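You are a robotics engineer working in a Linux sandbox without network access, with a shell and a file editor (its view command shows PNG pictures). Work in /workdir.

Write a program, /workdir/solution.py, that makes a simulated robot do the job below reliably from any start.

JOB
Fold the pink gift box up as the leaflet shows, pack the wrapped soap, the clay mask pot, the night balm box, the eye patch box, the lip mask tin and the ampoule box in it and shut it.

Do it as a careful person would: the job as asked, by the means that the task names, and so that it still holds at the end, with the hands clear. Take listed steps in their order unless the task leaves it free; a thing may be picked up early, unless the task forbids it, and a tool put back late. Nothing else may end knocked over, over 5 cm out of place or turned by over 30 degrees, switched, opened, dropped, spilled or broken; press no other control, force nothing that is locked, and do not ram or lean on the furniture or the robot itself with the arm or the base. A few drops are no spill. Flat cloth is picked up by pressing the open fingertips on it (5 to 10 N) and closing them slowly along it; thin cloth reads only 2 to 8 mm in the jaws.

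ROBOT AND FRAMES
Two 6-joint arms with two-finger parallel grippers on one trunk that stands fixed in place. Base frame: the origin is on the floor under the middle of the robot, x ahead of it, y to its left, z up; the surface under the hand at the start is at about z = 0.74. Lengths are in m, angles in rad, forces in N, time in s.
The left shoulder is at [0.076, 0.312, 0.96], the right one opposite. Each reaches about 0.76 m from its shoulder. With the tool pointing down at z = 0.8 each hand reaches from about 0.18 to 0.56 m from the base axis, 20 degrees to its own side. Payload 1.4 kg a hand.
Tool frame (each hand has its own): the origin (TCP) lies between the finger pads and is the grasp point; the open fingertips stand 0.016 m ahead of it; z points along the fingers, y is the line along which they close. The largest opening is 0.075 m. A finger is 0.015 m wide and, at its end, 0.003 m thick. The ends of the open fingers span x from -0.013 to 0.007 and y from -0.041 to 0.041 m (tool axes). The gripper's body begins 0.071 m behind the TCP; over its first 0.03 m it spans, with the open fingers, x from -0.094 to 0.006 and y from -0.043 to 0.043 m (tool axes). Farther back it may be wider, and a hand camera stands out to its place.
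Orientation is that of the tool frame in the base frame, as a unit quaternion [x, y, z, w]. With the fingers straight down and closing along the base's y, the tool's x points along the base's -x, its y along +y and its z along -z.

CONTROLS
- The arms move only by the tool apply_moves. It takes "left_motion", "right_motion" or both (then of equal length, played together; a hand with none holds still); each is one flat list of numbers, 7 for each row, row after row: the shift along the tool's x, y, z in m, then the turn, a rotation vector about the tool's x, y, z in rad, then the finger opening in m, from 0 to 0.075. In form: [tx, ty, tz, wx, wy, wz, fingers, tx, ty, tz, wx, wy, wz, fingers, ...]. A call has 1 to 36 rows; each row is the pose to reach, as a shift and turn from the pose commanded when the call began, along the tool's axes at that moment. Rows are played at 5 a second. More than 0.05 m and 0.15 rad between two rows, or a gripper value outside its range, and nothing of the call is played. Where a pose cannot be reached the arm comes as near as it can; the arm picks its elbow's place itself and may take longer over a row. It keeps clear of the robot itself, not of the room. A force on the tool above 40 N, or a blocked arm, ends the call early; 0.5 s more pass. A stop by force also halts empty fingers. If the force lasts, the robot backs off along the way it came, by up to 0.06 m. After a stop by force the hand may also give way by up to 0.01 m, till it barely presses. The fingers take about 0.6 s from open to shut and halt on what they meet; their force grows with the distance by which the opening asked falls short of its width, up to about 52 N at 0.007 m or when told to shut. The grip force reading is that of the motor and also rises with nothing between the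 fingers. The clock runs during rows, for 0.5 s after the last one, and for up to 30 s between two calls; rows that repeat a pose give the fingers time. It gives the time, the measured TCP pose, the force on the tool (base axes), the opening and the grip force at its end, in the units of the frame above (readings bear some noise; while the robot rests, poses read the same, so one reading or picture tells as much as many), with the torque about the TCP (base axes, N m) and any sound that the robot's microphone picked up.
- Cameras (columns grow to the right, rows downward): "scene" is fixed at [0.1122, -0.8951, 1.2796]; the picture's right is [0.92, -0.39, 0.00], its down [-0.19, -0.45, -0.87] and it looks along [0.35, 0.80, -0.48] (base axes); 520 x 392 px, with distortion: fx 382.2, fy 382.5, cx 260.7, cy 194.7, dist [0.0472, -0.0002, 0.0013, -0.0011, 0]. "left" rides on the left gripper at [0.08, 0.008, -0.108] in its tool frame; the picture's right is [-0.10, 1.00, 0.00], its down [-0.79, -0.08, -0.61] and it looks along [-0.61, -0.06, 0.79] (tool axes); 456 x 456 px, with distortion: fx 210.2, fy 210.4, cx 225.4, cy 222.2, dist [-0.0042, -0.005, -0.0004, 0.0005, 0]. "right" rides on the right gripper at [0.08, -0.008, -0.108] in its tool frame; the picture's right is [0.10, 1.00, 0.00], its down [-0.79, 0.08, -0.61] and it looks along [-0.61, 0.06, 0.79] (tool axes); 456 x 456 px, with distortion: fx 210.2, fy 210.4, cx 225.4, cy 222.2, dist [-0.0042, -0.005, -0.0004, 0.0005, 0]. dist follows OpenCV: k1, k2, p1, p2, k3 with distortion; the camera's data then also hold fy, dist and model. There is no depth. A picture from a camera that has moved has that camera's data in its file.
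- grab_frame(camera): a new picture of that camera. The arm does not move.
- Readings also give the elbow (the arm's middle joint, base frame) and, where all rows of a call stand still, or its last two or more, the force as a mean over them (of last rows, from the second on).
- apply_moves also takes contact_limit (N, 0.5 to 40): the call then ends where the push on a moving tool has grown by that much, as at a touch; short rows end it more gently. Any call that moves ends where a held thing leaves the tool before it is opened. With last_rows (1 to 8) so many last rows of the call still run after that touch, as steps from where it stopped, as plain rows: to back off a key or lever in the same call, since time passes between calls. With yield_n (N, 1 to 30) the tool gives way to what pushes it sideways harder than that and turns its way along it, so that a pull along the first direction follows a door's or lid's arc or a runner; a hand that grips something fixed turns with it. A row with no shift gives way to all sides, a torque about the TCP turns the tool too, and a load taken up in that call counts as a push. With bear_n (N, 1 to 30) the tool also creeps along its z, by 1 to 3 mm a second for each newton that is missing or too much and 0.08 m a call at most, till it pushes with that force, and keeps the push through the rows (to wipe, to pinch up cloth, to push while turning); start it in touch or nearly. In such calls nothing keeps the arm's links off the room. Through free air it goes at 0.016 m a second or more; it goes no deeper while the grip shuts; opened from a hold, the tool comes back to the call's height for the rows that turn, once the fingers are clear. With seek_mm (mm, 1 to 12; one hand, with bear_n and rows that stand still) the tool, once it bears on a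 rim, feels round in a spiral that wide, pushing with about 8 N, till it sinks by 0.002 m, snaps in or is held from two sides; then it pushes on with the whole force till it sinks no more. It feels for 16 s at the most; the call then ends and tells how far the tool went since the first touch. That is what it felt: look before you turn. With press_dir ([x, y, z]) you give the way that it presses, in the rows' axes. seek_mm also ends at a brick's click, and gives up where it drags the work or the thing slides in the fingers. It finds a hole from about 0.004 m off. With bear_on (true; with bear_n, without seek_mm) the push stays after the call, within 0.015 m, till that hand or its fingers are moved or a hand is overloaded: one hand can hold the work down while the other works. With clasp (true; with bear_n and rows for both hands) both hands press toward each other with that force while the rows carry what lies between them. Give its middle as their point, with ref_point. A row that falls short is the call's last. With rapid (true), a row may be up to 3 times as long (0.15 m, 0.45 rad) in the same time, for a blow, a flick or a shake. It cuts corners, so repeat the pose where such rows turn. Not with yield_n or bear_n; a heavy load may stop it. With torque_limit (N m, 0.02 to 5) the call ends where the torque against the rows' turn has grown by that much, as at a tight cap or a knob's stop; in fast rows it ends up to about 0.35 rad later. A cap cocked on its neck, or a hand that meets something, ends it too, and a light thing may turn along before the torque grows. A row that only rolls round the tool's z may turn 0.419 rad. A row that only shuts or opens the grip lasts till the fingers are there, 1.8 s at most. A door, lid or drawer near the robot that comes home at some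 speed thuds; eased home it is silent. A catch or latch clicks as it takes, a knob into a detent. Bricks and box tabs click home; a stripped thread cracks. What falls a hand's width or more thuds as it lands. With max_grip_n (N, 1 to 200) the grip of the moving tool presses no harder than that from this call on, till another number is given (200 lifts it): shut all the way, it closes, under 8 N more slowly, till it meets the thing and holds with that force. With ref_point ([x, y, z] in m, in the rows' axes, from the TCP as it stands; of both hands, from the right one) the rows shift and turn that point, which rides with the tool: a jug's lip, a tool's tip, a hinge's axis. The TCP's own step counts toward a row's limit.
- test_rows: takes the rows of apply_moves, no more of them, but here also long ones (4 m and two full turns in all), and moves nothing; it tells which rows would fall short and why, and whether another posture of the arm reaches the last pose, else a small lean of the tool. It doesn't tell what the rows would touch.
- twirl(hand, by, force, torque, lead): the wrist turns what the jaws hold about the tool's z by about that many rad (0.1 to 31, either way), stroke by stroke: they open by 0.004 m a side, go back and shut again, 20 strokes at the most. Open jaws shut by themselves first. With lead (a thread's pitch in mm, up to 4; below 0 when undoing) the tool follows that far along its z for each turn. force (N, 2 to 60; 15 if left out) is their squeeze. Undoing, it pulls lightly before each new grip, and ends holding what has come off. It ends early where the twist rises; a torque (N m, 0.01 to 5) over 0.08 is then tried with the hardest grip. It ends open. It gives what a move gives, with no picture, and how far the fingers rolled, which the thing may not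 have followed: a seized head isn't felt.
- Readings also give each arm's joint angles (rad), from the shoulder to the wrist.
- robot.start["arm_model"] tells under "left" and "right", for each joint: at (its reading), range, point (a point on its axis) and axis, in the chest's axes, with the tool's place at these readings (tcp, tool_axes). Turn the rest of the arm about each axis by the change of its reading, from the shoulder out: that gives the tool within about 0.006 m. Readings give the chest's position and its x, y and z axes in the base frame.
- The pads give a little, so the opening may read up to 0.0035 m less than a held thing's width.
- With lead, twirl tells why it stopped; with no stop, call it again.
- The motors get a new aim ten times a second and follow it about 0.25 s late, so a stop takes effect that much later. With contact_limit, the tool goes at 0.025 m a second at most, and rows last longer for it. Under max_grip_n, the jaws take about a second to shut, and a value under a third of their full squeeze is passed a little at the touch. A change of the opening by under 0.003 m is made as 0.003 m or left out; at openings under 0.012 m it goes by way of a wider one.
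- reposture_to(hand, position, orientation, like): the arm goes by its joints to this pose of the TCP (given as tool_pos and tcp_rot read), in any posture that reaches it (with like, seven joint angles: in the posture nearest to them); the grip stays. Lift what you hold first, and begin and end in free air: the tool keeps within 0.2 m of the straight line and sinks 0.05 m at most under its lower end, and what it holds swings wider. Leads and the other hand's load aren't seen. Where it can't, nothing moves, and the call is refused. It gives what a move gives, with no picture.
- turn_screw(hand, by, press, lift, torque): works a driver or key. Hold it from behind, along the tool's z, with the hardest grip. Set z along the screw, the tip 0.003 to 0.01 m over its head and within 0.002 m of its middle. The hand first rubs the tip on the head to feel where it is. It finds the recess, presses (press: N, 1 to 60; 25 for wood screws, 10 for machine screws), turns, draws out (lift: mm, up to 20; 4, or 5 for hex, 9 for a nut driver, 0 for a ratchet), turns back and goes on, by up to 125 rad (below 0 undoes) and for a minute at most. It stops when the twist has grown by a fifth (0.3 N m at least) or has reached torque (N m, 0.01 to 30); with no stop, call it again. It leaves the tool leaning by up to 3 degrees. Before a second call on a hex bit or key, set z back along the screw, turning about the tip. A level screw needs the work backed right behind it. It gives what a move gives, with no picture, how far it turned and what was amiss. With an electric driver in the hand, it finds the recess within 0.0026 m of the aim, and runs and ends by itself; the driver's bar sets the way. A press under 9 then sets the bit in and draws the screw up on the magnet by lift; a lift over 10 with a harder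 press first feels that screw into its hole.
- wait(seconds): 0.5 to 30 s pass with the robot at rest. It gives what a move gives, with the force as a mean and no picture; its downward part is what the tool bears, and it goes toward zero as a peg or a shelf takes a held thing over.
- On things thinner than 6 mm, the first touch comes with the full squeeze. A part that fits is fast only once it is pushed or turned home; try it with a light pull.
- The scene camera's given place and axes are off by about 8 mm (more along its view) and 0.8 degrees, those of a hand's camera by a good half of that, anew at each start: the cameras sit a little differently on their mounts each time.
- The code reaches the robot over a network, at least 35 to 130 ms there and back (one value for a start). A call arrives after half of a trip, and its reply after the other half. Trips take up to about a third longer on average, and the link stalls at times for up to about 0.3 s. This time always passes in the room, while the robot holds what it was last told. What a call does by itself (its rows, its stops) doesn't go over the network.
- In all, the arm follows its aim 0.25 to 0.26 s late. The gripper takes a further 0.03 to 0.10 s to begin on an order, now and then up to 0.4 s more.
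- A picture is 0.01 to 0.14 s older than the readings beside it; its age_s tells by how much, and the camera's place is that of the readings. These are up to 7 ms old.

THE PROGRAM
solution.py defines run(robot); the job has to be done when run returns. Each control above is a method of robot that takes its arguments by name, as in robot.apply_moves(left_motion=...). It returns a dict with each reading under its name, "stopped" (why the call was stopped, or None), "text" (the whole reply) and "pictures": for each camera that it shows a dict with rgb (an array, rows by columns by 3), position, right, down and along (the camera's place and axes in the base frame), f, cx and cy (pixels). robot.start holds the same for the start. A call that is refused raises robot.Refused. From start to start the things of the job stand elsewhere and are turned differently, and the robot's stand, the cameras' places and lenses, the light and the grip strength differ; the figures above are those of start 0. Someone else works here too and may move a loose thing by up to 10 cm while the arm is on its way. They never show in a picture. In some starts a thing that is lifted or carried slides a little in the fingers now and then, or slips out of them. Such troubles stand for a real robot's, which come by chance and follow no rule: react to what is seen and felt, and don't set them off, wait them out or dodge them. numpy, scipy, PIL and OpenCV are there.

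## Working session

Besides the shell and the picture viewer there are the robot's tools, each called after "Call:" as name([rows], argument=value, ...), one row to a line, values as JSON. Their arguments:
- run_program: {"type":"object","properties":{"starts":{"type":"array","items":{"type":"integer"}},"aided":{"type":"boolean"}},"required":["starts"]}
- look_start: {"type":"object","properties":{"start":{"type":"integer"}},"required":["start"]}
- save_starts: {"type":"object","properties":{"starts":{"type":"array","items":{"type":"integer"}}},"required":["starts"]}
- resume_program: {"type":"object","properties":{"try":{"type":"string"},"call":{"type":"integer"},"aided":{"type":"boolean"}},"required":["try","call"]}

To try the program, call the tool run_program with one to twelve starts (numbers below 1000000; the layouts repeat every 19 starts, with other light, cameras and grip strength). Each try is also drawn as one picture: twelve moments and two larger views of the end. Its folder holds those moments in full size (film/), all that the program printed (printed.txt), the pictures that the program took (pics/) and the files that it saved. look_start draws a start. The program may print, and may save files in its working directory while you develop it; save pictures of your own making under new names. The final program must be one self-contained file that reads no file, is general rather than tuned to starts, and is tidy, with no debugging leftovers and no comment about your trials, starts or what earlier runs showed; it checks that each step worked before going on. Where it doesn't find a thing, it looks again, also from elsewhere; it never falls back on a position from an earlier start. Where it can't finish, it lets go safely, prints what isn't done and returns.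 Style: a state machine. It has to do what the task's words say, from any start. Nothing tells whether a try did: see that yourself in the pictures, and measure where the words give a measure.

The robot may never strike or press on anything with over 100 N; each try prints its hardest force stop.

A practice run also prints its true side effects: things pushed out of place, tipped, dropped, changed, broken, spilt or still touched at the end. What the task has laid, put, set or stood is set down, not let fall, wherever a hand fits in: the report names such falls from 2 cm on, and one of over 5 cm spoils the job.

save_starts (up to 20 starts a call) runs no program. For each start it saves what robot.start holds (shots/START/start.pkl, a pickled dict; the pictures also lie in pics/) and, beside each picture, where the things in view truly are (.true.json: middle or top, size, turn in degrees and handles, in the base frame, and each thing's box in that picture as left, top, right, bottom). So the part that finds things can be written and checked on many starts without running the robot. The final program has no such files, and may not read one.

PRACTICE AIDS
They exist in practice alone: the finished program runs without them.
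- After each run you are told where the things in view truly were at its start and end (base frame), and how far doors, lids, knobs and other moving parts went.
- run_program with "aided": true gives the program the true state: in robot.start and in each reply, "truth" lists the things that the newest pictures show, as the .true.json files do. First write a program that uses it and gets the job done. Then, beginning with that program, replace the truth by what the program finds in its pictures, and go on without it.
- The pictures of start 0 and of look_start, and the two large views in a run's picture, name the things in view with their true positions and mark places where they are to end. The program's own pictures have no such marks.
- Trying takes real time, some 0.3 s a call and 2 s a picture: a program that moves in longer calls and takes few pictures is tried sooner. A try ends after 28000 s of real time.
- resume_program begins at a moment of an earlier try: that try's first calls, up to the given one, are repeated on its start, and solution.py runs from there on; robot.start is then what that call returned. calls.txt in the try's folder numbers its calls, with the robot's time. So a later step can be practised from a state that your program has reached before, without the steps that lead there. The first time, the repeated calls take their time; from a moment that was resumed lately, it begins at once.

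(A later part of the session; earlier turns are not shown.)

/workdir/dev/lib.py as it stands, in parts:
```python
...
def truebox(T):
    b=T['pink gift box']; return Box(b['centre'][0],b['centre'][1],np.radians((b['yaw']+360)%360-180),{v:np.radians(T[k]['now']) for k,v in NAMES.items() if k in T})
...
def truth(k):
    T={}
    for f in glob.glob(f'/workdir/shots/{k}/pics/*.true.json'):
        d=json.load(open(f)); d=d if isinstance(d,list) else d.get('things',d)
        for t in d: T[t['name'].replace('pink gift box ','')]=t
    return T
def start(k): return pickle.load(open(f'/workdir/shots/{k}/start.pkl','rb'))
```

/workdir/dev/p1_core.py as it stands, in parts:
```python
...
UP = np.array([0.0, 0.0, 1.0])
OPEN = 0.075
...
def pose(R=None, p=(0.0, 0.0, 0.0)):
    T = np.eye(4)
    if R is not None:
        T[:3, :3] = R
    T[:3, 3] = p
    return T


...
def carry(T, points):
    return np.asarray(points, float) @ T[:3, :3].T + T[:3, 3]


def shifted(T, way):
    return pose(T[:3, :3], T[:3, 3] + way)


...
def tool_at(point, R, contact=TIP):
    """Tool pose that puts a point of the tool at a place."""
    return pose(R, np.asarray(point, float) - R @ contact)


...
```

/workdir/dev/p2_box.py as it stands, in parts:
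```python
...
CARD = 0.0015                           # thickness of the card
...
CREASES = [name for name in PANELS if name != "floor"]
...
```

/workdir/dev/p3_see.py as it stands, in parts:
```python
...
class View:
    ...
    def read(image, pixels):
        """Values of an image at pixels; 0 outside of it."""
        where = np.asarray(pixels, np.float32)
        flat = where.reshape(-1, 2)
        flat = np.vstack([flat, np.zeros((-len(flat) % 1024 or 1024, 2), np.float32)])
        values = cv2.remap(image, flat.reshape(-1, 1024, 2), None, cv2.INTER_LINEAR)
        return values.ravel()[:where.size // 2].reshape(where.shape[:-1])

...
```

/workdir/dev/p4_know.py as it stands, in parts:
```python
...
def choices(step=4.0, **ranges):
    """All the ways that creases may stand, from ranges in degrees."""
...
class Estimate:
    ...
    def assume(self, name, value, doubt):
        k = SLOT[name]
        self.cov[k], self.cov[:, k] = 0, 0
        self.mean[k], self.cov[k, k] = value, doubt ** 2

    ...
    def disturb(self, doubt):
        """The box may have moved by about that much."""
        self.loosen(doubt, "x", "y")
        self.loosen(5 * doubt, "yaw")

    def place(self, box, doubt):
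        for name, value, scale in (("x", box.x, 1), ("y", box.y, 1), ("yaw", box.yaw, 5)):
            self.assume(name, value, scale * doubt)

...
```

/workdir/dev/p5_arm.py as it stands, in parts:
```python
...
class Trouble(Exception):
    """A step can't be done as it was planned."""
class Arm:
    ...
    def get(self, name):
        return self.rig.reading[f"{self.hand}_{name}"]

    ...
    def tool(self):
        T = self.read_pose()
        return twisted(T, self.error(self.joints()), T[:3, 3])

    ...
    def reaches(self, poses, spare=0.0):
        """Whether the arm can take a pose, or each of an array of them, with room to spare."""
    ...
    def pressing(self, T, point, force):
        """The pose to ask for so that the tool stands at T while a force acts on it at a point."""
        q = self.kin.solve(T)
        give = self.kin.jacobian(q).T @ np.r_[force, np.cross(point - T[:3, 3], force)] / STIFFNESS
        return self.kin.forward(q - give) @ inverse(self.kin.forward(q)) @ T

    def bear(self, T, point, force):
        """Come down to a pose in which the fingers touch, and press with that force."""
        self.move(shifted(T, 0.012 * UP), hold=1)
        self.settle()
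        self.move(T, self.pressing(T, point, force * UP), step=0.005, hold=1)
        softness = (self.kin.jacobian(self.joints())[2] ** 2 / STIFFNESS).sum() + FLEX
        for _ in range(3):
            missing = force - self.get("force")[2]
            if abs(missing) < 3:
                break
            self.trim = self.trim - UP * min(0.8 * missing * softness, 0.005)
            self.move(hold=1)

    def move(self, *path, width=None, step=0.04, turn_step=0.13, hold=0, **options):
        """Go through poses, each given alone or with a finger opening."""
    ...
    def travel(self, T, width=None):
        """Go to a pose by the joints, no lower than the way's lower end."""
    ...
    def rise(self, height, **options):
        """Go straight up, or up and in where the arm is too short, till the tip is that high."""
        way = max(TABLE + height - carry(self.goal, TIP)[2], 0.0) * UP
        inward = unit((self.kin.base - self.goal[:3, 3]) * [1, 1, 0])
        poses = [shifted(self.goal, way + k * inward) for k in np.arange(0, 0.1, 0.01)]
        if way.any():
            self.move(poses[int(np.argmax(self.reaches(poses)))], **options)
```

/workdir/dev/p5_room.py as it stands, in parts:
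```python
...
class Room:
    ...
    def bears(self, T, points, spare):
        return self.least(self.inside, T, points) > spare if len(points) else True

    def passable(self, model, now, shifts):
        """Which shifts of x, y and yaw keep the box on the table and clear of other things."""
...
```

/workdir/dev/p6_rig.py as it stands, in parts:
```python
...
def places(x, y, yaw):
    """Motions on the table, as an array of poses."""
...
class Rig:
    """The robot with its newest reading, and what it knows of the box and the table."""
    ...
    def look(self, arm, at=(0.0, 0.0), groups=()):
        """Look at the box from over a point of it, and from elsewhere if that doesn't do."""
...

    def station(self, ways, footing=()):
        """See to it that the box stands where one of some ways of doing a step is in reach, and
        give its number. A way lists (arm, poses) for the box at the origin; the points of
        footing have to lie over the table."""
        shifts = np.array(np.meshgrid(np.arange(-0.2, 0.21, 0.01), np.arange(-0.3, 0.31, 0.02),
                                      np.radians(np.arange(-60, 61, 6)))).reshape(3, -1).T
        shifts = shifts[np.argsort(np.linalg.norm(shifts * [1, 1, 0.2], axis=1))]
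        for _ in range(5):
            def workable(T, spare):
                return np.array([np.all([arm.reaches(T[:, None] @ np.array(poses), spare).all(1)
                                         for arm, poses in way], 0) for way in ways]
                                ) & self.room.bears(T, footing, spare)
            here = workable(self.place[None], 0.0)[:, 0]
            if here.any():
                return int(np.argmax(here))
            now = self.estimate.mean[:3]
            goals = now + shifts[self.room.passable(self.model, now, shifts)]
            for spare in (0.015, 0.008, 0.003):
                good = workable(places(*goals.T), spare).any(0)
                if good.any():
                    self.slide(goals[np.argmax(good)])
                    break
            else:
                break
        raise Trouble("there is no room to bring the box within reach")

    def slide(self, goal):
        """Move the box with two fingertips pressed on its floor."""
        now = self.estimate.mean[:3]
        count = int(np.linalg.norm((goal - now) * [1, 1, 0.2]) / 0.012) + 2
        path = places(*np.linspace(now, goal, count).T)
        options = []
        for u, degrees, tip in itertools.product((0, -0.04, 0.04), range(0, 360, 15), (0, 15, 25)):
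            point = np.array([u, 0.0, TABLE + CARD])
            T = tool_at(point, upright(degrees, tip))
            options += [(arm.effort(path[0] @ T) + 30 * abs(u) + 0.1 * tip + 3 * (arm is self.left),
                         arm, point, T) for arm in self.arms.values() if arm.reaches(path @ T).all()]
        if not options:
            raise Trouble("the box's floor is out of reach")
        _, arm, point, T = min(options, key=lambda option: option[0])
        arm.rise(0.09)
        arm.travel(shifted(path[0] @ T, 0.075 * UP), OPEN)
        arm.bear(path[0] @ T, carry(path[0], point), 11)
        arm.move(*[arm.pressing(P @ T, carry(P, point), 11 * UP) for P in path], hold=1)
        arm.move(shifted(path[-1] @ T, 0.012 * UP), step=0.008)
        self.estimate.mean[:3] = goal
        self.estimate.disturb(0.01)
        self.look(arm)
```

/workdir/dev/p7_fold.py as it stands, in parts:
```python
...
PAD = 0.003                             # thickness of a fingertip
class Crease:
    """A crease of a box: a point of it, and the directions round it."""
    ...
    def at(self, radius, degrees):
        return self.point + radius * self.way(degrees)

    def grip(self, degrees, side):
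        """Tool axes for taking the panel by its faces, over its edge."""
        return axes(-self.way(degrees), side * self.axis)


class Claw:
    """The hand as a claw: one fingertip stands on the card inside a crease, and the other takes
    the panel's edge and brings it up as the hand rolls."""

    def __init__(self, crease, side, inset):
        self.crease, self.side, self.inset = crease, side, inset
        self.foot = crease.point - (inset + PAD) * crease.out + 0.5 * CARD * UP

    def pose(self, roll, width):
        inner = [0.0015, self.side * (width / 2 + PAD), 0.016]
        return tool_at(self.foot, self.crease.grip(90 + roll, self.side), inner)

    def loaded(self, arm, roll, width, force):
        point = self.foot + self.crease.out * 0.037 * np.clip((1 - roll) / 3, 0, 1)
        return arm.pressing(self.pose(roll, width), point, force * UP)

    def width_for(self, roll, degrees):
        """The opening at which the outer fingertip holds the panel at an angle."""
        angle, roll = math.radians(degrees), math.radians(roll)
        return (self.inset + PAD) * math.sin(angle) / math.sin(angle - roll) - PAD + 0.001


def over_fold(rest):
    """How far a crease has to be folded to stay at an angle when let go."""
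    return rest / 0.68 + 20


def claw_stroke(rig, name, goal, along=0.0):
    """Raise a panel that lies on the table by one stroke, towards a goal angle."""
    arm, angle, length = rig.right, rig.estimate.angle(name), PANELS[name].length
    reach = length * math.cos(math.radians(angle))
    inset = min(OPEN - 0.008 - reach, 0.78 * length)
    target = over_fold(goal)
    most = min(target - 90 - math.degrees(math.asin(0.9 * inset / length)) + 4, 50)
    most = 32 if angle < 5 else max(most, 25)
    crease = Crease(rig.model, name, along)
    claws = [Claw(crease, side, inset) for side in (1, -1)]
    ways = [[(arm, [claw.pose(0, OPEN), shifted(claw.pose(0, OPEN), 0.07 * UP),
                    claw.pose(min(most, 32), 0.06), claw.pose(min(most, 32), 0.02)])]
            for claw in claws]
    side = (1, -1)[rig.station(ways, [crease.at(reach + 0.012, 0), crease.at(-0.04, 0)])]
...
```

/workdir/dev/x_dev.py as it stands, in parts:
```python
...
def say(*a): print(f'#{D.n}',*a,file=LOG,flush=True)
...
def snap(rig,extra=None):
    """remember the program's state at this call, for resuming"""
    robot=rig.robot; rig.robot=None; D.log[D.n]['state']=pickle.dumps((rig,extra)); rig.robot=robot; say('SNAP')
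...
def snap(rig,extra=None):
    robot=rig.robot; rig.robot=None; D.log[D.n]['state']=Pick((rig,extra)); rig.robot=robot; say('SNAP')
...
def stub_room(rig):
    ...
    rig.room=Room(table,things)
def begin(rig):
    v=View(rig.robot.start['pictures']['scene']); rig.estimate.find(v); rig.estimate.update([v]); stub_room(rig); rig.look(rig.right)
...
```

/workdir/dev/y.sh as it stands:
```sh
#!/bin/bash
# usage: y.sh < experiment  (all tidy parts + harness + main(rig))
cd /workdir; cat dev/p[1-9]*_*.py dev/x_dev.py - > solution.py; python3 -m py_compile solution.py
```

```bash
cd /workdir; grep -v "travel<\|rise<\|settle<" runs/025_start0/log.txt | cut -c1-170 | head -90
```

```text
#0 LOOK True 0.71 at 0.416 -0.205 4 err [-7.3 -1.5 -0.1]  0.1s
#3 LOOK True 0.66 at 0.422 -0.203 4 err [-1.1  0.9 -0.2]  0.3s
#3 FOLD near
#5   bear<claw_stroke r tip [ 302 -214   13] err [-1 -1  0] w 74.9 g 0 F [ 0 -1  3] [423 -202 0 y4 t0] 
#7   bear<claw_stroke r tip [ 297 -216   -2] err [ 8 18  7] w 74.6 g 0 F [ 2 -1 26] [423 -202 0 y4 t0] 
#8   bear<claw_stroke r tip [ 297 -215   -2] err [ 8 18  8] w 74.6 g 0 F [ 4  0 19] [423 -202 0 y4 t0] 
#9   claw_stroke<fold_flat r tip [ 301 -216   -1] err [ 7 17  9] w 65.8 g 6 F [-5 -1 23] [419 -202 0 y4 t0] 
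#10   claw_stroke<fold_flat r tip [ 314 -216   15] err [-19  11  18] w 52.0 g 0 F [-4  1  7] [419 -202 0 y4 t0] near=4
#11   claw_stroke<fold_flat r tip [ 301 -211   79] err [-3  1  2] w 74.6 g 0 F [3 1 0] [425 -203 0 y4 t0] near=4
#15 LOOK True 0.69 at 0.424 -0.206 4 err [-1.2 -1.1 -0.4] near 4/4 0.4s
#17   bear<claw_stroke r tip [ 303 -214   13] err [-3  1  1] w 74.6 g 0 F [ 0 -1  2] [425 -203 0 y4 t0] near=4
#19   bear<claw_stroke r tip [ 301 -217   -2] err [10 19  8] w 74.4 g 0 F [ 6  1 27] [425 -203 0 y4 t0] near=4
#20   bear<claw_stroke r tip [ 301 -217   -2] err [10 19  8] w 74.4 g 0 F [ 4  1 20] [425 -203 0 y4 t0] near=4
#21   claw_stroke<fold_flat r tip [ 304 -217   -1] err [ 8 19  9] w 64.0 g 9 F [ 0  1 19] [424 -204 0 y4 t0] near=4
#22   claw_stroke<fold_flat r tip [ 316 -220   14] err [-20   9  17] w 46.0 g 0 F [-6  2 10] [429 -205 0 y4 t0] near=16
#23   claw_stroke<fold_flat r tip [ 304 -216   78] err [-2 -1  1] w 74.9 g 0 F [ 4 -1  0] [438 -207 0 y3 t0] near=16
#27 LOOK True 0.68 at 0.436 -0.210 3 err [-2.  -0.9 -0.2] near 14/16 0.4s
#29   bear<claw_stroke r tip [ 318 -218   15] err [-1 -1  0] w 74.9 g 0 F [0 0 3] [438 -207 0 y3 t0] near=16
#30   bear<claw_stroke r tip [ 312 -221    0] err [13 14  7] w 74.9 g 0 F [-1 -3 23] [438 -207 0 y3 t0] near=16
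#31   bear<claw_stroke r tip [ 313 -221    1] err [14 14  7] w 74.9 g 0 F [-2  0 16] [438 -207 0 y3 t0] near=16
#32   claw_stroke<fold_flat r tip [ 316 -222    1] err [12 12  7] w 61.4 g 6 F [-2 -1 14] [436 -207 0 y3 t0] near=16
#33   claw_stroke<fold_flat r tip [ 331 -223   18] err [-23   4  22] w 47.8 g 2 F [ 1  1 10] [448 -208 0 y3 t0] near=50
#34   claw_stroke<fold_flat r tip [ 314 -217   79] err [-5  0  2] w 74.6 g 0 F [4 0 0] [458 -208 0 y3 t0] near=24
#38 LOOK True 0.65 at 0.455 -0.211 2 err [-3.1 -0.8 -0.6] near 21/24 0.5s
#40   bear<claw_stroke r tip [ 338 -216   18] err [-2  1  1] w 74.6 g 0 F [-1  0  2] [458 -208 0 y3 t0] near=24
#42   bear<claw_stroke r tip [ 336 -220    2] err [13 14  7] w 74.4 g 0 F [-1 -1 22] [458 -208 0 y3 t0] near=24
#43   bear<claw_stroke r tip [ 336 -220    2] err [14 14  8] w 74.6 g 0 F [ 1  2 17] [458 -208 0 y3 t0] near=24
#44   claw_stroke<fold_flat r tip [ 339 -220    2] err [12 14  8] w 64.0 g 5 F [ 1  0 18] [457 -208 0 y3 t0] near=25
#45   claw_stroke<fold_flat r tip [ 351 -220   18] err [-20   8  21] w 54.3 g 1 F [-4  3 11] [457 -208 0 y3 t0] near=68
#46   claw_stroke<fold_flat r tip [ 338 -217   78] err [-2  0  1] w 74.9 g 0 F [ 4 -1 -1] [473 -212 0 y1 t0] near=30
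#50 LOOK True 0.58 at 0.472 -0.215 1 err [-1.2 -0.7 -0.2] near 27/30 0.6s
#52   bear<claw_stroke r tip [ 358 -218   19] err [-1  0  2] w 74.9 g 0 F [0 0 2] [473 -212 0 y1 t0] near=30
#54   bear<claw_stroke r tip [ 353 -220    1] err [12 14  7] w 74.6 g 0 F [ 0 -1 23] [473 -212 0 y1 t0] near=30
#55   bear<claw_stroke r tip [ 355 -220    2] err [14 14  8] w 74.9 g 0 F [ 1 -1 18] [473 -212 0 y1 t0] near=30
#56   claw_stroke<fold_flat r tip [ 358 -220    2] err [13 14  8] w 66.3 g 4 F [-2 -1 20] [472 -212 0 y1 t0] near=31
#57   claw_stroke<fold_flat r tip [ 369 -222   16] err [-15   8  18] w 53.3 g 2 F [-2  1 11] [475 -213 0 y1 t0] near=69
#58   claw_stroke<fold_flat r tip [ 368 -223   17] err [-23   7  22] w 53.0 g 0 F [ 0  1 12] [477 -214 0 y1 t0] near=62
#59   claw_stroke<fold_flat r tip [ 369 -224   17] err [-42   6  36] w 44.5 g 9 F [ 3  2 17] [484 -216 0 y0 t0] near=61
#60   claw_stroke<fold_flat r tip [ 355 -216   77] err [-4  1  0] w 74.9 g 0 F [ 4 -1 -1] [493 -216 0 y0 t0] near=32
#64 LOOK True 0.55 at 0.492 -0.219 -1 err [-1.3 -0.9 -0.8] near 29/32 0.5s
#66   bear<claw_stroke r tip [ 379 -220   18] err [ 0 -1  2] w 74.9 g 0 F [1 0 2] [493 -216 0 y0 t0] near=32
#68   bear<claw_stroke r tip [ 374 -221    1] err [13 14  8] w 74.6 g 0 F [-3 -2 24] [493 -216 0 y0 t0] near=32
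#69   bear<claw_stroke r tip [ 375 -221    2] err [14 14  9] w 74.9 g 0 F [ 1 -2 18] [493 -216 0 y0 t0] near=32
#70   claw_stroke<fold_flat r tip [ 378 -222    2] err [13 13 10] w 63.7 g 5 F [ 1  1 16] [492 -217 0 y0 t0] near=33
#71   claw_stroke<fold_flat r tip [ 389 -224   16] err [-15   9  19] w 52.0 g 2 F [-4  1 11] [494 -217 0 y0 t0] near=70
#72   claw_stroke<fold_flat r tip [ 389 -224   16] err [-21   9  22] w 51.7 g 1 F [-5  1 14] [494 -217 0 y0 t0] near=71
#73   claw_stroke<fold_flat r tip [ 388 -226   18] err [-41   7  37] w 36.1 g 8 F [-7  0 18] [502 -219 0 y0 t0] near=72
#74   claw_stroke<fold_flat r tip [ 375 -217   77] err [-5  2  1] w 74.6 g 0 F [ 3  0 -1] [509 -218 0 y-1 t0] near=39
#78 LOOK True 0.53 at 0.508 -0.222 -1 err [-1.1 -1.6 -0.1] near 37/39 0.6s
#80   bear<slide r tip [ 506 -222   15] err [-1  0  1] w 74.6 g 0 F [-1  1  1] [509 -218 0 y-1 t0] near=39
#82   bear<slide r tip [ 506 -223   -1] err [7 8 9] w 74.6 g 0 F [ 1 -1 16] [509 -218 0 y-1 t0] near=39
#83   bear<slide r tip [ 506 -223    0] err [ 7  8 10] w 74.6 g 0 F [ 0 -1 10] [509 -218 0 y-1 t0] near=39
#84   slide<station r tip [ 491 -226    2] err [22  5 11] w 74.1 g 0 F [ 7 -2 11] [497 -218 0 y-1 t0] near=39
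#85   slide<station r tip [ 480 -224   13] err [ 2 -2  0] w 74.6 g 0 F [ 0  0 -4] [494 -217 0 y-1 t0] near=39
#89 LOOK True 0.68 at 0.493 -0.220 -1 err [-1.3 -0.6 -0.2] near 37/39 0.2s
#91   bear<slide r tip [ 490 -222   16] err [-2 -2  2] w 74.6 g 0 F [ 0 -1  2] [494 -217 0 y-1 t0] near=39
#93   bear<slide r tip [ 491 -222   -1] err [7 8 9] w 74.4 g 0 F [-5 -1 16] [494 -217 0 y-1 t0] near=39
#94   bear<slide r tip [ 491 -222    0] err [ 7  7 10] w 74.6 g 0 F [-1 -1 10] [494 -217 0 y-1 t0] near=39
#95   slide<station r tip [ 485 -222    2] err [21  7 11] w 74.1 g 0 F [ 7 -2 11] [491 -218 0 y-1 t0] near=39
#96   slide<station r tip [ 474 -220   12] err [ 2  0 -1] w 74.6 g 0 F [ 0  0 -3] [489 -218 0 y-1 t0] near=39
#100 LOOK True 0.71 at 0.487 -0.219 -1 err [-2.3  0.9  0.1] near 36/39 0.2s
#102   bear<claw_stroke r tip [ 377 -220   17] err [-2 -1  1] w 74.6 g 0 F [ 0 -1  2] [489 -218 0 y-1 t0] near=39
#104   bear<claw_stroke r tip [ 374 -222    1] err [14 13  8] w 74.4 g 0 F [-1 -1 23] [489 -218 0 y-1 t0] near=39
#105   bear<claw_stroke r tip [ 375 -222    2] err [15 13  9] w 74.6 g 0 F [ 0 -1 17] [489 -218 0 y-1 t0] near=39
#106   claw_stroke<fold_flat r tip [ 384 -222    1] err [19 13  9] w 49.4 g 1 F [ 2 -1 16] [487 -218 0 y-1 t0] near=62
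#107   claw_stroke<fold_flat r tip [ 399 -225    8] err [-11   8  15] w 20.5 g 0 F [-4  1  9] [486 -218 0 y0 t0] near=116
#108   claw_stroke<fold_flat r tip [ 400 -225    7] err [-25   8  23] w 20.0 g 0 F [ 0  2 12] [487 -218 0 y0 t0] near=118
#109   claw_stroke<fold_flat r tip [ 402 -225    6] err [-26   9  24] w 16.6 g 0 F [-7  1 12] [487 -218 0 y0 t0] near=123
#110   claw_stroke<fold_flat r tip [ 374 -217   78] err [-4  2  1] w 74.6 g 0 F [3 0 0] [507 -219 0 y-2 t0] near=68
#114 LOOK True 0.59 at 0.505 -0.223 -3 err [-1.7 -1.7 -0.5] near 72/68 0.5s
#116   bear<claw_stroke r tip [ 411 -221   17] err [-1 -1  1] w 74.6 g 0 F [ 0 -2  3] [507 -219 0 y-2 t0] near=68
#118   bear<claw_stroke r tip [ 408 -222    1] err [16 13 10] w 74.4 g 0 F [-2 -1 22] [507 -219 0 y-2 t0] near=68
#119   bear<claw_stroke r tip [ 409 -222    2] err [16 13 11] w 74.4 g 0 F [ 0  0 19] [507 -219 0 y-2 t0] near=68
#120   claw_stroke<fold_flat r tip [ 415 -224   15] err [-5 10 16] w 74.1 g 0 F [-1  1 16] [507 -219 0 y-2 t0] near=69
#121   claw_stroke<fold_flat r tip [ 414 -224   16] err [-6 11 17] w 74.1 g 0 F [-2  0 16] [507 -219 0 y-2 t0] near=69
#122   claw_stroke<fold_flat r tip [ 431 -226    7] err [-18  10  20] w 24.7 g 0 F [-5  1 14] [506 -220 0 y-2 t0] near=136
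#123   claw_stroke<fold_flat r tip [ 408 -218   77] err [-4  2  1] w 74.9 g 0 F [ 5  0 -2] [508 -220 0 y-2 t0] near=76
#127 LOOK True 0.53 at 0.506 -0.222 -2 err [-1.7  0.5 -0.4] near 79/76 0.4s
#129   bear<claw_stroke r tip [ 413 -219   18] err [0 0 1] w 74.9 g 0 F [-1  0  2] [508 -220 0 y-2 t0] near=76
#130   bear<claw_stroke r tip [ 406 -221    1] err [13 14 10] w 74.9 g 0 F [ 0  0 20] [508 -220 0 y-2 t0] near=76
#131   claw_stroke<fold_flat r tip [ 415 -222   15] err [-7 12 16] w 74.4 g 0 F [ 0  1 18] [508 -220 0 y-2 t0] near=76
#132   claw_stroke<fold_flat r tip [ 414 -222   16] err [-8 12 17] w 74.4 g 0 F [-2  0 18] [508 -220 0 y-2 t0] near=76
#133   claw_stroke<fold_flat r tip [ 432 -224    6] err [-18  12  20] w 25.0 g 0 F [-4  1 15] [507 -220 0 y-2 t0] near=136
#134   claw_stroke<fold_flat r tip [ 408 -219   75] err [-6  1 -2] w 74.6 g 0 F [ 4 -1 -1] [510 -220 0 y-2 t0] near=79
#138 LOOK True 0.55 at 0.508 -0.223 -2 err [-1.4 -0.5 -0.3] near 81/79 0.4s
#138 TROUBLE the near panel doesn't stay up
```

```bash
cd /workdir; cat >> dev/lib.py <<'EOF'
class R_: pass
def mkrig(s):
    r=R_(); r.start=s; return Rig(r)
def layout_rig(k):
    src=open('/workdir/dev/x_dev.py').read(); g=globals(); g['ST']=k
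    exec(src[src.index('XE=['):src.index('def begin')],g)
    rig=mkrig(start(k)); rig.estimate.place(truebox(truth(k)),0.001); stub_room(rig); return rig
EOF
cat > dev/t8.py <<'EOF'
exec(open('/workdir/dev/lib.py').read())
shifts = np.array(np.meshgrid(np.arange(-0.2, 0.21, 0.01), np.arange(-0.3, 0.31, 0.02), np.radians(np.arange(-60, 61, 6)))).reshape(3, -1).T
shifts = shifts[np.argsort(np.linalg.norm(shifts * [1, 1, 0.2], axis=1))]
for k in (0,1,3,5,8,9,10,13,14,15,18):
    rig=layout_rig(k); now=rig.estimate.mean[:3]; o=f'{k:2d} {(now*[100,100,57.3]).round().astype(int)}'
    for name in ('near','far','near wing','far wing','flap'):
        if name=='near wing':
            for n in CREASES:
                if n in('near','far','front','top','inner') or 'ear' in n.split()[-1][:3] and n!='near': rig.estimate.assume(n,np.pi/2,0.01)
        goals=now+shifts[rig.room.passable(rig.model,now,shifts)]; T=places(*goals.T); c=Crease(rig.model,name); o+=f' | {name[0]}'
        for phi in (50,44,38,32):
            good=np.zeros(len(T),bool)
            for side in (1,-1):
                cl=Claw(c,side,0.016)
                good|=rig.right.reaches(T[:,None]@np.array([cl.pose(0,OPEN),shifted(cl.pose(0,OPEN),0.07*UP),cl.pose(phi,0.06),cl.pose(phi,0.03)]),0.008).all(1)
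            good&=rig.room.bears(T,[c.at(0.062,0),c.at(-0.04,0)],0.008)
            if good.any(): o+=f' {phi}: {(goals[np.argmax(good)]*[100,100,57.3]).round().astype(int)}'; break
    print(o)
EOF
python3 dev/t8.py
```

```text
 0 [ 42 -20   4] | n 44: [ 40 -20   4] | f 50: [ 42 -20   4] | n 50: [ 46 -16 -26] | f 50: [ 42 -20   4] | f 50: [ 42 -20   4]
 1 [ 42 -14   0] | n 44: [ 43 -16 -30] | f 50: [ 42 -14   0] | n 50: [ 54 -14 -60] | f 50: [ 42 -14   0] | f 50: [ 42 -14   0]
 3 [ 38 -29  20] | n 50: [ 38 -29  20] | f 50: [ 38 -29  20] | n 50: [ 31 -25  14] | f 50: [ 36 -27  14] | f 50: [ 37 -29  14]
 5 [ 45 -20  -4] | n 50: [ 39 -28 -16] | f 50: [ 45 -20  -4] | n 50: [ 46 -14 -22] | f 50: [ 45 -20  -4] | f 50: [ 45 -20  -4]
 8 [ 49 -12 -23] | n 44: [ 51 -24 -77] | f 50: [ 45 -16 -11] | n 50: [ 60 -12 -53] | f 50: [ 49 -12 -23] | f 50: [ 49 -12 -23]
 9 [ 41 -27  -7] | n 44: [ 41 -27  -7] | f 50: [ 41 -27  -7] | n 50: [ 50 -23 -43] | f 50: [ 41 -27  -7] | f 50: [ 41 -27  -7]
10 [ 43 -23 -14] | n 50: [ 43 -37  46] | f 50: [ 43 -23 -14] | n 50: [ 57 -23 -56] | f 50: [ 43 -23 -14] | f 50: [ 43 -23 -14]
13 [ 44 -24 -14] | n 50: [ 39 -28  40] | f 50: [ 44 -24 -14] | n 50: [ 51 -22 -44] | f 50: [ 44 -24 -14] | f 50: [ 44 -24 -14]
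14 [40 -9  1] | n 50: [ 39 -27  25] | f 50: [40 -9  1] | n 50: [ 48  -9 -29] | f 50: [40 -9  1] | f 50: [40 -9  1]
15 [ 50 -23  -4] | n 32: [ 51 -27 -16] | f 50: [ 46 -23 -10] | n 32: [ 57 -19 -22] | f 50: [ 48 -21 -10] | f 50: [ 49 -23  -4]
18 [ 32 -26   4] | n 50: [ 36 -26  10] | f 50: [ 34 -26   4] | n 50: [ 32 -26  10] | f 50: [ 32 -26   4] | f 50: [ 32 -26   4]
```

```bash
cd /workdir; python3 - <<'EOF'
s=open('dev/p5_arm.py').read()
s=s.replace('''            missing = force - self.get("force")[2]
            if abs(missing) < 3:''','''            missing = force + 3 - self.get("force")[2]      # the joints' friction reads as 3 N
            if abs(missing) < 4.5:''')
open('dev/p5_arm.py','w').write(s)
s=open('dev/p6_rig.py').read()
s=s.replace('''        arm.move(*[arm.pressing(P @ T, carry(P, point), 11 * UP) for P in path], hold=1)
        arm.move(shifted(path[-1] @ T, 0.012 * UP), step=0.008)
''','''        drag = -3.5 * (goal - now) * [1, 1, 0] / max(np.linalg.norm((goal - now)[:2]), 0.02)
        arm.move(*[arm.pressing(P @ T, carry(P, point), 11 * UP + drag) for P in path], hold=1)
        for _ in range(2):
            miss = ((path[-1] @ T)[:3, 3] - arm.tool()[:3, 3]) * [1, 1, 0]
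            if np.linalg.norm(miss) > 0.005:
                arm.trim = arm.trim + np.clip(miss, -0.015, 0.015)
                arm.move(hold=1)
        arm.trim = arm.trim * UP
        arm.move(arm.pressing(path[-1] @ T, carry(path[-1], point), 8 * UP),
                 shifted(path[-1] @ T, 0.012 * UP), step=0.008)
''')
s=s.replace('''    def station(self, ways, footing=()):
        """See to it that the box stands where one of some ways of doing a step is in reach, and
        give its number. A way lists (arm, poses) for the box at the origin; the points of
        footing have to lie over the table."""''','''    def station(self, ways, footing=()):
        """See to it that the box stands where one of some ways of doing a step is in reach, and
        give its number, or None if there is no such place. A way lists (arm, poses) for the box
        at the origin; the points of footing have to lie over the table."""''').replace('''            else:
                break
        raise Trouble("there is no room to bring the box within reach")''','''            else:
                break
        return None''')
open('dev/p6_rig.py','w').write(s)
s=open('dev/p7_fold.py').read()
a=s.index('class Claw:')
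s=s[:a]+'''class Claw:
    """The hand as a claw: one fingertip stands on the card inside a crease, and the other takes
    the panel's edge and brings it up as the hand rolls."""

    def __init__(self, crease, side, inset):
        self.crease, self.side, self.inset = crease, side, inset
        self.foot = crease.point - (inset + PAD) * crease.out + 0.5 * CARD * UP

    def pose(self, roll, width):
        inner = [0.0015, self.side * (width / 2 + PAD), 0.016]
        return tool_at(self.foot, self.crease.grip(90 + roll, self.side), inner)

    def poses(self, roll):
        """The farthest poses of a stroke."""
        return [self.pose(0, OPEN), shifted(self.pose(0, OPEN), 0.07 * UP),
                self.pose(roll, 0.06), self.pose(roll, 0.025)]

    def support(self, roll):
        """Where the table bears the hand: on both fingertips till it rolls."""
        return self.foot + self.crease.out * 0.037 * np.clip((1 - roll) / 3, 0, 1)

    def loaded(self, arm, roll, width, force):
        return arm.pressing(self.pose(roll, width), self.support(roll), force * UP)

    def width_for(self, roll, degrees):
        """The opening at which the outer finger holds the panel at an angle."""
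        angle, roll = math.radians(degrees), math.radians(roll)
        if angle < roll + math.pi / 2:
            return self.inset * math.cos(roll) + self.crease.length * math.cos(angle - roll)
        return (self.inset + PAD) * math.sin(angle) / math.sin(angle - roll) - PAD

    def stop(self, roll):
        """The angle at which the panel meets the inner finger."""
        share = (self.inset - 0.003) * math.cos(math.radians(roll)) / self.crease.length
        return 88 + roll + math.degrees(math.asin(min(share, 1)))


def over_fold(rest):
    """How far a crease has to be folded to stay at an angle when let go."""
    return rest / 0.68 + 20


def claw_stroke(rig, name, target, along=0.0):
    """Raise a panel that lies on the table by one stroke, to a target angle at the most."""
    arm, angle = rig.right, rig.estimate.angle(name)
    crease = Crease(rig.model, name, along)
    reach = crease.length * math.cos(math.radians(angle))
    inset = min(OPEN - 0.008 - reach, 0.055)
    footing = [crease.at(-inset - 0.012, 0), crease.at(reach + 0.012 if angle < 9 else -inset, 0)]
    for least in (32, 26) if angle < 9 else (44, 38, 32) if angle < 38 else (28, 22):
        way = rig.station([[(arm, Claw(crease, side, inset).poses(least))] for side in (1, -1)],
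                          footing)
        if way is not None:
            break
    else:
        raise Trouble(f"there is no room to bring the {name} panel within reach")
    claw = Claw(Crease(rig.box, name, along), (1, -1)[way], inset)
    roll = max(r for r in range(least, 35 if angle < 3 or angle > 60 else 51)
               if r == least or arm.reaches(claw.poses(r)).all())
    first = -2 if angle < 9 else 1 if angle < 16 else 4
    force, squeeze = (22, 6) if angle < 5 else (18, 4)
    arm.rise(0.08)
    arm.travel(shifted(claw.pose(first, OPEN), 0.07 * UP), OPEN)
    arm.bear(claw.pose(first, OPEN), claw.support(first), force)
    if angle < 38:
        arm.move(claw.loaded(arm, first, inset + reach, force), width=0, step=0.002, hold=4,
                 max_grip_n=squeeze)
        width = arm.get("gripper_width")
    else:
        width = min(claw.width_for(first, 78), OPEN)
        arm.move((claw.loaded(arm, first, width, force), width), step=0.002, max_grip_n=14)
    arm.move(*[claw.loaded(arm, r, width, force)
               for r in np.linspace(first, roll, int((roll - first) / 8) + 2)[1:]], turn_step=0.149)
    if angle + roll > 68:
        width = arm.get("gripper_width")
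        shut = min(claw.width_for(roll, min(target, claw.stop(roll))), width)
        arm.width = width
        arm.move((claw.loaded(arm, roll, shut, force), shut), step=0.002, hold=6, max_grip_n=14)
    width = arm.get("gripper_width")
    arm.width = min(width + 0.004, OPEN)
    arm.move((claw.loaded(arm, roll, width, 8), arm.width),
             (claw.loaded(arm, 0.7 * roll, OPEN, 8), OPEN), claw.loaded(arm, 8, OPEN, 6),
             shifted(claw.pose(6, OPEN), 0.012 * UP), shifted(claw.pose(0, OPEN), 0.075 * UP),
             step=0.015, max_grip_n=200)
    rig.estimate.disturb(0.01)


def fold_flat(rig, name, goal, along=0.0, at=(0.0, 0.0)):
    """Fold a panel up from the table till it stays at about the goal angle."""
    target = over_fold(goal)
    for _ in range(10):
        angle = rig.estimate.angle(name)
        if angle > goal - 5:
            return
        claw_stroke(rig, name, target, along)
        rig.look(rig.right, at, [choices(**{name: (max(angle - 10, 0), min(2 * angle + 50, 110))})])
        if angle > 60:
            target = min(target + goal - rig.estimate.angle(name), 172)
    raise Trouble(f"the {name} panel doesn't stay up")
'''
open('dev/p7_fold.py','w').write(s)
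EOF
cat > dev/looks.sh <<'EOF'
#!/bin/bash
# only looks and marks of the last run
cd /workdir; n=${1:-$(ls runs | tail -1 | cut -c1-3)}
for d in runs/${n}_*; do echo == $d; grep -v " tip \[" $d/log.txt | cut -c1-${2:-150}; done
EOF
chmod +x dev/looks.sh
dev/y.sh <<'EOF'
def main(rig):
    begin(rig)
    for n in ('near','far'):
        say('FOLD',n); fold_flat(rig,n,90); snap(rig,n)
EOF
```

```text
(no output)
```

Call:
run_program(starts=[0,14], aided=true)

```text
start 0: the program ran to its end; ended at 200 s after 122 calls; force stops 1, the hardest at 40 N; side effects: gift box is still touched; gift box left side is still touched; picture: runs/026_start0/film.png
truly, at the start (base frame, m): pink gift box middle [0.423, -0.202, 0.741], turned -176.0 degrees; wrapped soap middle [0.517, 0.177, 0.755], turned -103.0 degrees; pink gift box inside top [0.423, -0.203, 0.742], turned -176.0 degrees; clay mask pot middle [0.505, 0.088, 0.755], turned -86.0 degrees; night balm box middle [0.585, 0.077, 0.755], turned -104.0 degrees; eye patch box middle [0.438, 0.188, 0.754], turned -94.0 degrees; lip mask tin middle [0.426, 0.099, 0.753], turned -107.0 degrees; ampoule box middle [0.597, 0.166, 0.753], turned -95.0 degrees; pink gift box right front ear middle [0.294, -0.11, 0.741], turned to -0.0 degrees (shut 90.0, open 0.0); pink gift box inner wall middle [0.411, -0.045, 0.741], turned to -0.0 degrees (shut 90.0, open 0.0); pink gift box wall top middle [0.414, -0.073, 0.741], turned to -0.0 degrees (shut 90.0, open 0.0); pink gift box front wall middle [0.416, -0.101, 0.741], turned to -0.0 degrees (shut 90.0, open 0.0); pink gift box right side middle [0.301, -0.211, 0.741], turned to 0.0 degrees (shut 90.0, open 0.0); pink gift box right back ear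 middle [0.309, -0.31, 0.741], turned to 0.0 degrees (shut 90.0, open 0.0); pink gift box left front ear middle [0.537, -0.092, 0.741], turned to -0.0 degrees (shut 90.0, open 0.0); pink gift box back wall middle [0.43, -0.302, 0.741], turned to -0.0 degrees (shut 90.0, open 0.0)
truly, at the end (base frame, m): pink gift box middle [0.401, -0.196, 0.741], turned -174.0 degrees; wrapped soap middle [0.517, 0.177, 0.755], turned -103.0 degrees; pink gift box inside top [0.401, -0.198, 0.742], turned -174.0 degrees; clay mask pot middle [0.505, 0.088, 0.755], turned -86.0 degrees; night balm box middle [0.585, 0.077, 0.755], turned -104.0 degrees; eye patch box middle [0.438, 0.188, 0.754], turned -94.0 degrees; lip mask tin middle [0.426, 0.099, 0.753], turned -107.0 degrees; pink gift box left side middle [0.515, -0.185, 0.759], turned to 44.2 degrees (shut 90.0, open 0.0); pink gift box left back ear middle [0.525, -0.284, 0.759], turned to 0.1 degrees (shut 90.0, open 0.0); pink gift box left front ear middle [0.504, -0.084, 0.759], turned to 0.0 degrees (shut 90.0, open 0.0); pink gift box back wall middle [0.411, -0.297, 0.741], turned to 0.0 degrees (shut 90.0, open 0.0); pink gift box front wall middle [0.39, -0.096, 0.741], turned to 0.3 degrees (shut 90.0, open 0.0); pink gift box wall top middle [0.388, -0.068, 0.741], turned to -0.0 degrees (shut 90.0, open 0.0); pink gift box inner wall middle [0.385, -0.04, 0.741], turned to -0.0 degrees (shut 90.0, open 0.0); pink gift box left lid wing middle [0.533, -0.385, 0.741], turned to 0.0 degrees (shut 90.0, open 0.0); pink gift box right side middle [0.302, -0.206, 0.767], turned to 83.2 degrees (shut 90.0, open 0.0)
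truly, parts that move: pink gift box right front ear turns from 90 (shut) to 0 (open) degrees: -0 at the start, -23 to -0 on the way, -6.4 at the end; pink gift box inner wall turns from 90 (shut) to 0 (open) degrees: -0 at the start, -0 to -0 on the way, -0 at the end; pink gift box wall top turns from 90 (shut) to 0 (open) degrees: -0 at the start, -0 to -0 on the way, -0 at the end; pink gift box front wall turns from 90 (shut) to 0 (open) degrees: -0 at the start, -0 to 0.3 on the way, 0.3 at the end; pink gift box right side turns from 90 (shut) to 0 (open) degrees: 0 at the start, 0 to 147.9 on the way, 83.2 at the end; pink gift box right back ear turns from 90 (shut) to 0 (open) degrees: 0 at the start, -23 to 0 on the way, -6.4 at the end; pink gift box left front ear turns from 90 (shut) to 0 (open) degrees: -0 at the start, -0 to -0 on the way, 0 at the end; pink gift box back wall turns from 90 (shut) to 0 (open) degrees: -0 at the start, -0 to -0 on the way, 0 at the end

start 14: the program ran to its end; ended at 192 s after 128 calls; force stops 0; side effects: gift box right side is still touched; picture: runs/026_start14/film.png
truly, at the start (base frame, m): pink gift box middle [0.397, -0.091, 0.741], turned -179.0 degrees; wrapped soap middle [0.524, 0.278, 0.755], turned -104.0 degrees; pink gift box inside top [0.397, -0.092, 0.742], turned -179.0 degrees; clay mask pot middle [0.51, 0.189, 0.755], turned -87.0 degrees; night balm box middle [0.589, 0.177, 0.755], turned -105.0 degrees; eye patch box middle [0.445, 0.29, 0.754], turned -95.0 degrees; lip mask tin middle [0.431, 0.201, 0.753], turned -108.0 degrees; ampoule box middle [0.603, 0.266, 0.753], turned -96.0 degrees; pink gift box right front ear middle [0.273, 0.008, 0.741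], turned to -0.0 degrees (shut 90.0, open 0.0); pink gift box right side middle [0.275, -0.094, 0.741], turned to 0.0 degrees (shut 90.0, open 0.0); pink gift box front wall middle [0.395, 0.01, 0.741], turned to -0.0 degrees (shut 90.0, open 0.0); pink gift box wall top middle [0.394, 0.038, 0.741], turned to -0.0 degrees (shut 90.0, open 0.0); pink gift box inner wall middle [0.393, 0.066, 0.741], turned to -0.0 degrees (shut 90.0, open 0.0); pink gift box right back ear middle [0.277, -0.193, 0.741], turned to 0.0 degrees (shut 90.0, open 0.0); pink gift box back wall middle [0.399, -0.191, 0.741], turned to -0.0 degrees (shut 90.0, open 0.0); pink gift box left front ear middle [0.516, 0.014, 0.741], turned to -0.0 degrees (shut 90.0, open 0.0)
truly, at the end (base frame, m): pink gift box middle [0.393, -0.162, 0.741], turned 179.0 degrees; wrapped soap middle [0.524, 0.278, 0.755], turned -104.0 degrees; pink gift box inside top [0.393, -0.163, 0.742], turned 179.0 degrees; clay mask pot middle [0.51, 0.189, 0.755], turned -87.0 degrees; night balm box middle [0.589, 0.177, 0.755], turned -105.0 degrees; eye patch box middle [0.445, 0.29, 0.754], turned -95.0 degrees; lip mask tin middle [0.431, 0.201, 0.753], turned -108.0 degrees; pink gift box right side middle [0.284, -0.16, 0.764], turned to 60.9 degrees (shut 90.0, open 0.0); pink gift box right front ear middle [0.286, -0.059, 0.764], turned to 0.0 degrees (shut 90.0, open 0.0); pink gift box right back ear middle [0.282, -0.26, 0.763], turned to 0.0 degrees (shut 90.0, open 0.0); pink gift box front wall middle [0.394, -0.061, 0.741], turned to 0.1 degrees (shut 90.0, open 0.0); pink gift box back wall middle [0.391, -0.262, 0.741], turned to 0.0 degrees (shut 90.0, open 0.0); pink gift box wall top middle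 [0.395, -0.033, 0.741], turned to -0.0 degrees (shut 90.0, open 0.0); pink gift box inner wall middle [0.395, -0.005, 0.741], turned to -0.0 degrees (shut 90.0, open 0.0); pink gift box right lid wing middle [0.277, -0.361, 0.741], turned to 0.0 degrees (shut 90.0, open 0.0); pink gift box left side middle [0.515, -0.164, 0.741], turned to 0.0 degrees (shut 90.0, open 0.0)
truly, parts that move: pink gift box right front ear turns from 90 (shut) to 0 (open) degrees: -0 at the start, -0 to -0 on the way, 0 at the end; pink gift box right side turns from 90 (shut) to 0 (open) degrees: 0 at the start, 0 to 60.9 on the way, 60.9 at the end; pink gift box front wall turns from 90 (shut) to 0 (open) degrees: -0 at the start, -0 to 0.1 on the way, 0.1 at the end; pink gift box wall top turns from 90 (shut) to 0 (open) degrees: -0 at the start, -0 to -0 on the way, -0 at the end; pink gift box inner wall turns from 90 (shut) to 0 (open) degrees: -0 at the start, -0 to -0 on the way, -0 at the end; pink gift box right back ear turns from 90 (shut) to 0 (open) degrees: 0 at the start, 0 to 0 on the way, 0 at the end; pink gift box back wall turns from 90 (shut) to 0 (open) degrees: -0 at the start, -0 to -0 on the way, 0 at the end; pink gift box left front ear turns from 90 (shut) to 0 (open) degrees: -0 at the start, -0 to -0 on the way, 0 at the end
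```

```bash
cd /workdir; dev/looks.sh
```

```text
== runs/026_start0
#0 LOOK True 0.71 at 0.416 -0.205 4 err [-7.3 -1.5 -0.1]  0.1s
#3 LOOK True 0.66 at 0.422 -0.203 4 err [-1.1  1.  -0.2]  0.2s
#3 FOLD near
#14 LOOK True 0.69 at 0.416 -0.205 4 err [-1.1 -1.1 -0. ] near 4/5 0.3s
#25 LOOK True 0.65 at 0.417 -0.207 4 err [-2.4 -0.3 -0.3] near 23/26 0.4s
#36 LOOK True 0.73 at 0.410 -0.205 4 err [-2.  -0.4 -0.3] near 23/26 0.2s
#47 LOOK True 0.65 at 0.413 -0.206 4 err [-1.7 -1.1 -0.4] near 31/34 0.4s
#58 LOOK True 0.73 at 0.404 -0.204 4 err [-1.7 -0.8 -0.3] near 31/34 0.2s
#70 LOOK True 0.68 at 0.401 -0.204 4 err [-2.3 -1.5 -0.1] near 76/73 0.5s
#82 LOOK True 0.63 at 0.399 -0.205 4 err [-1.1 -1.   0. ] near 84/80 0.3s
#94 LOOK True 0.61 at 0.398 -0.206 4 err [-1.6 -1.3  0. ] near 87/84 nfe 1/-6 nbe -1/-6 0.3s
#94 SNAP
#94 FOLD far
#105 LOOK True 0.56 at 0.407 -0.203 4 err [ 0.6 -0.7 -0.1] near 86/84 far 7/6 nfe 0/-6? nbe -1/-6? 0.3s
#116 LOOK True 0.49 at 0.407 -0.198 5 err [ 2.7 -0.3 -0.4] near 86/83 far 21/19 nfe 0/-6? nbe -1/-6? 0.4s
#122 STOP stopped in row 5 (right hand): the force on the tool passed its limit at 40 N (the readings are from after the
#122 TROUBLE the right hand was stopped: stopped in row 5 (right hand): the force on the tool passed its limit at 40 N (the readings are from after th
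== runs/026_start14
#0 LOOK True 0.73 at 0.401 -0.096 1 err [ 3.9 -3.  -0.2]  0.1s
#3 LOOK True 0.66 at 0.396 -0.088 1 err [-1.2  5.2  0.1]  0.2s
#3 FOLD near
#13 LOOK True 0.62 at 0.413 -0.089 0 err [ 0.3  3.  -0.6]  0.1s
#24 LOOK True 0.72 at 0.409 -0.087 1 err [-1.1  5.3 -0.2]  0.3s
#35 LOOK True 0.73 at 0.406 -0.087 1 err [-0.3  4.5  0.1] near 3/2 0.3s
#46 LOOK True 0.71 at 0.409 -0.087 1 err [-1.4  4.2 -0.3] near 16/18 0.3s
#57 LOOK True 0.51 at 0.377 -0.117 1 err [-3.2  4.8 -0.2] near 17/18 0.1s
#68 LOOK True 0.61 at 0.391 -0.119 -0 err [-2.4  2.8 -0.4] near 17/17 0.4s
#78 LOOK True 0.53 at 0.380 -0.129 -0 err [-1.7  3.8 -0.4] near 17/17 0.1s
#90 LOOK True 0.60 at 0.390 -0.131 -1 err [-2.   2.8 -0.7] near 21/22 0.4s
#100 LOOK True 0.53 at 0.377 -0.144 0 err [-1.7  4.7  0.3] near 22/22 0.2s
#111 LOOK True 0.60 at 0.388 -0.147 -0 err [-2.5  3.9 -0.4] near 24/25 0.4s
#121 LOOK True 0.52 at 0.375 -0.158 1 err [-1.8  4.3  0.5] near 24/25 0.2s
#128 STOP stopped in row 1 (right hand): the held thing left the tool; the commanded pose is now the measured one
#128 TROUBLE the right hand was stopped: stopped in row 1 (right hand): the held thing left the tool; the commanded pose is now the measured one
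```

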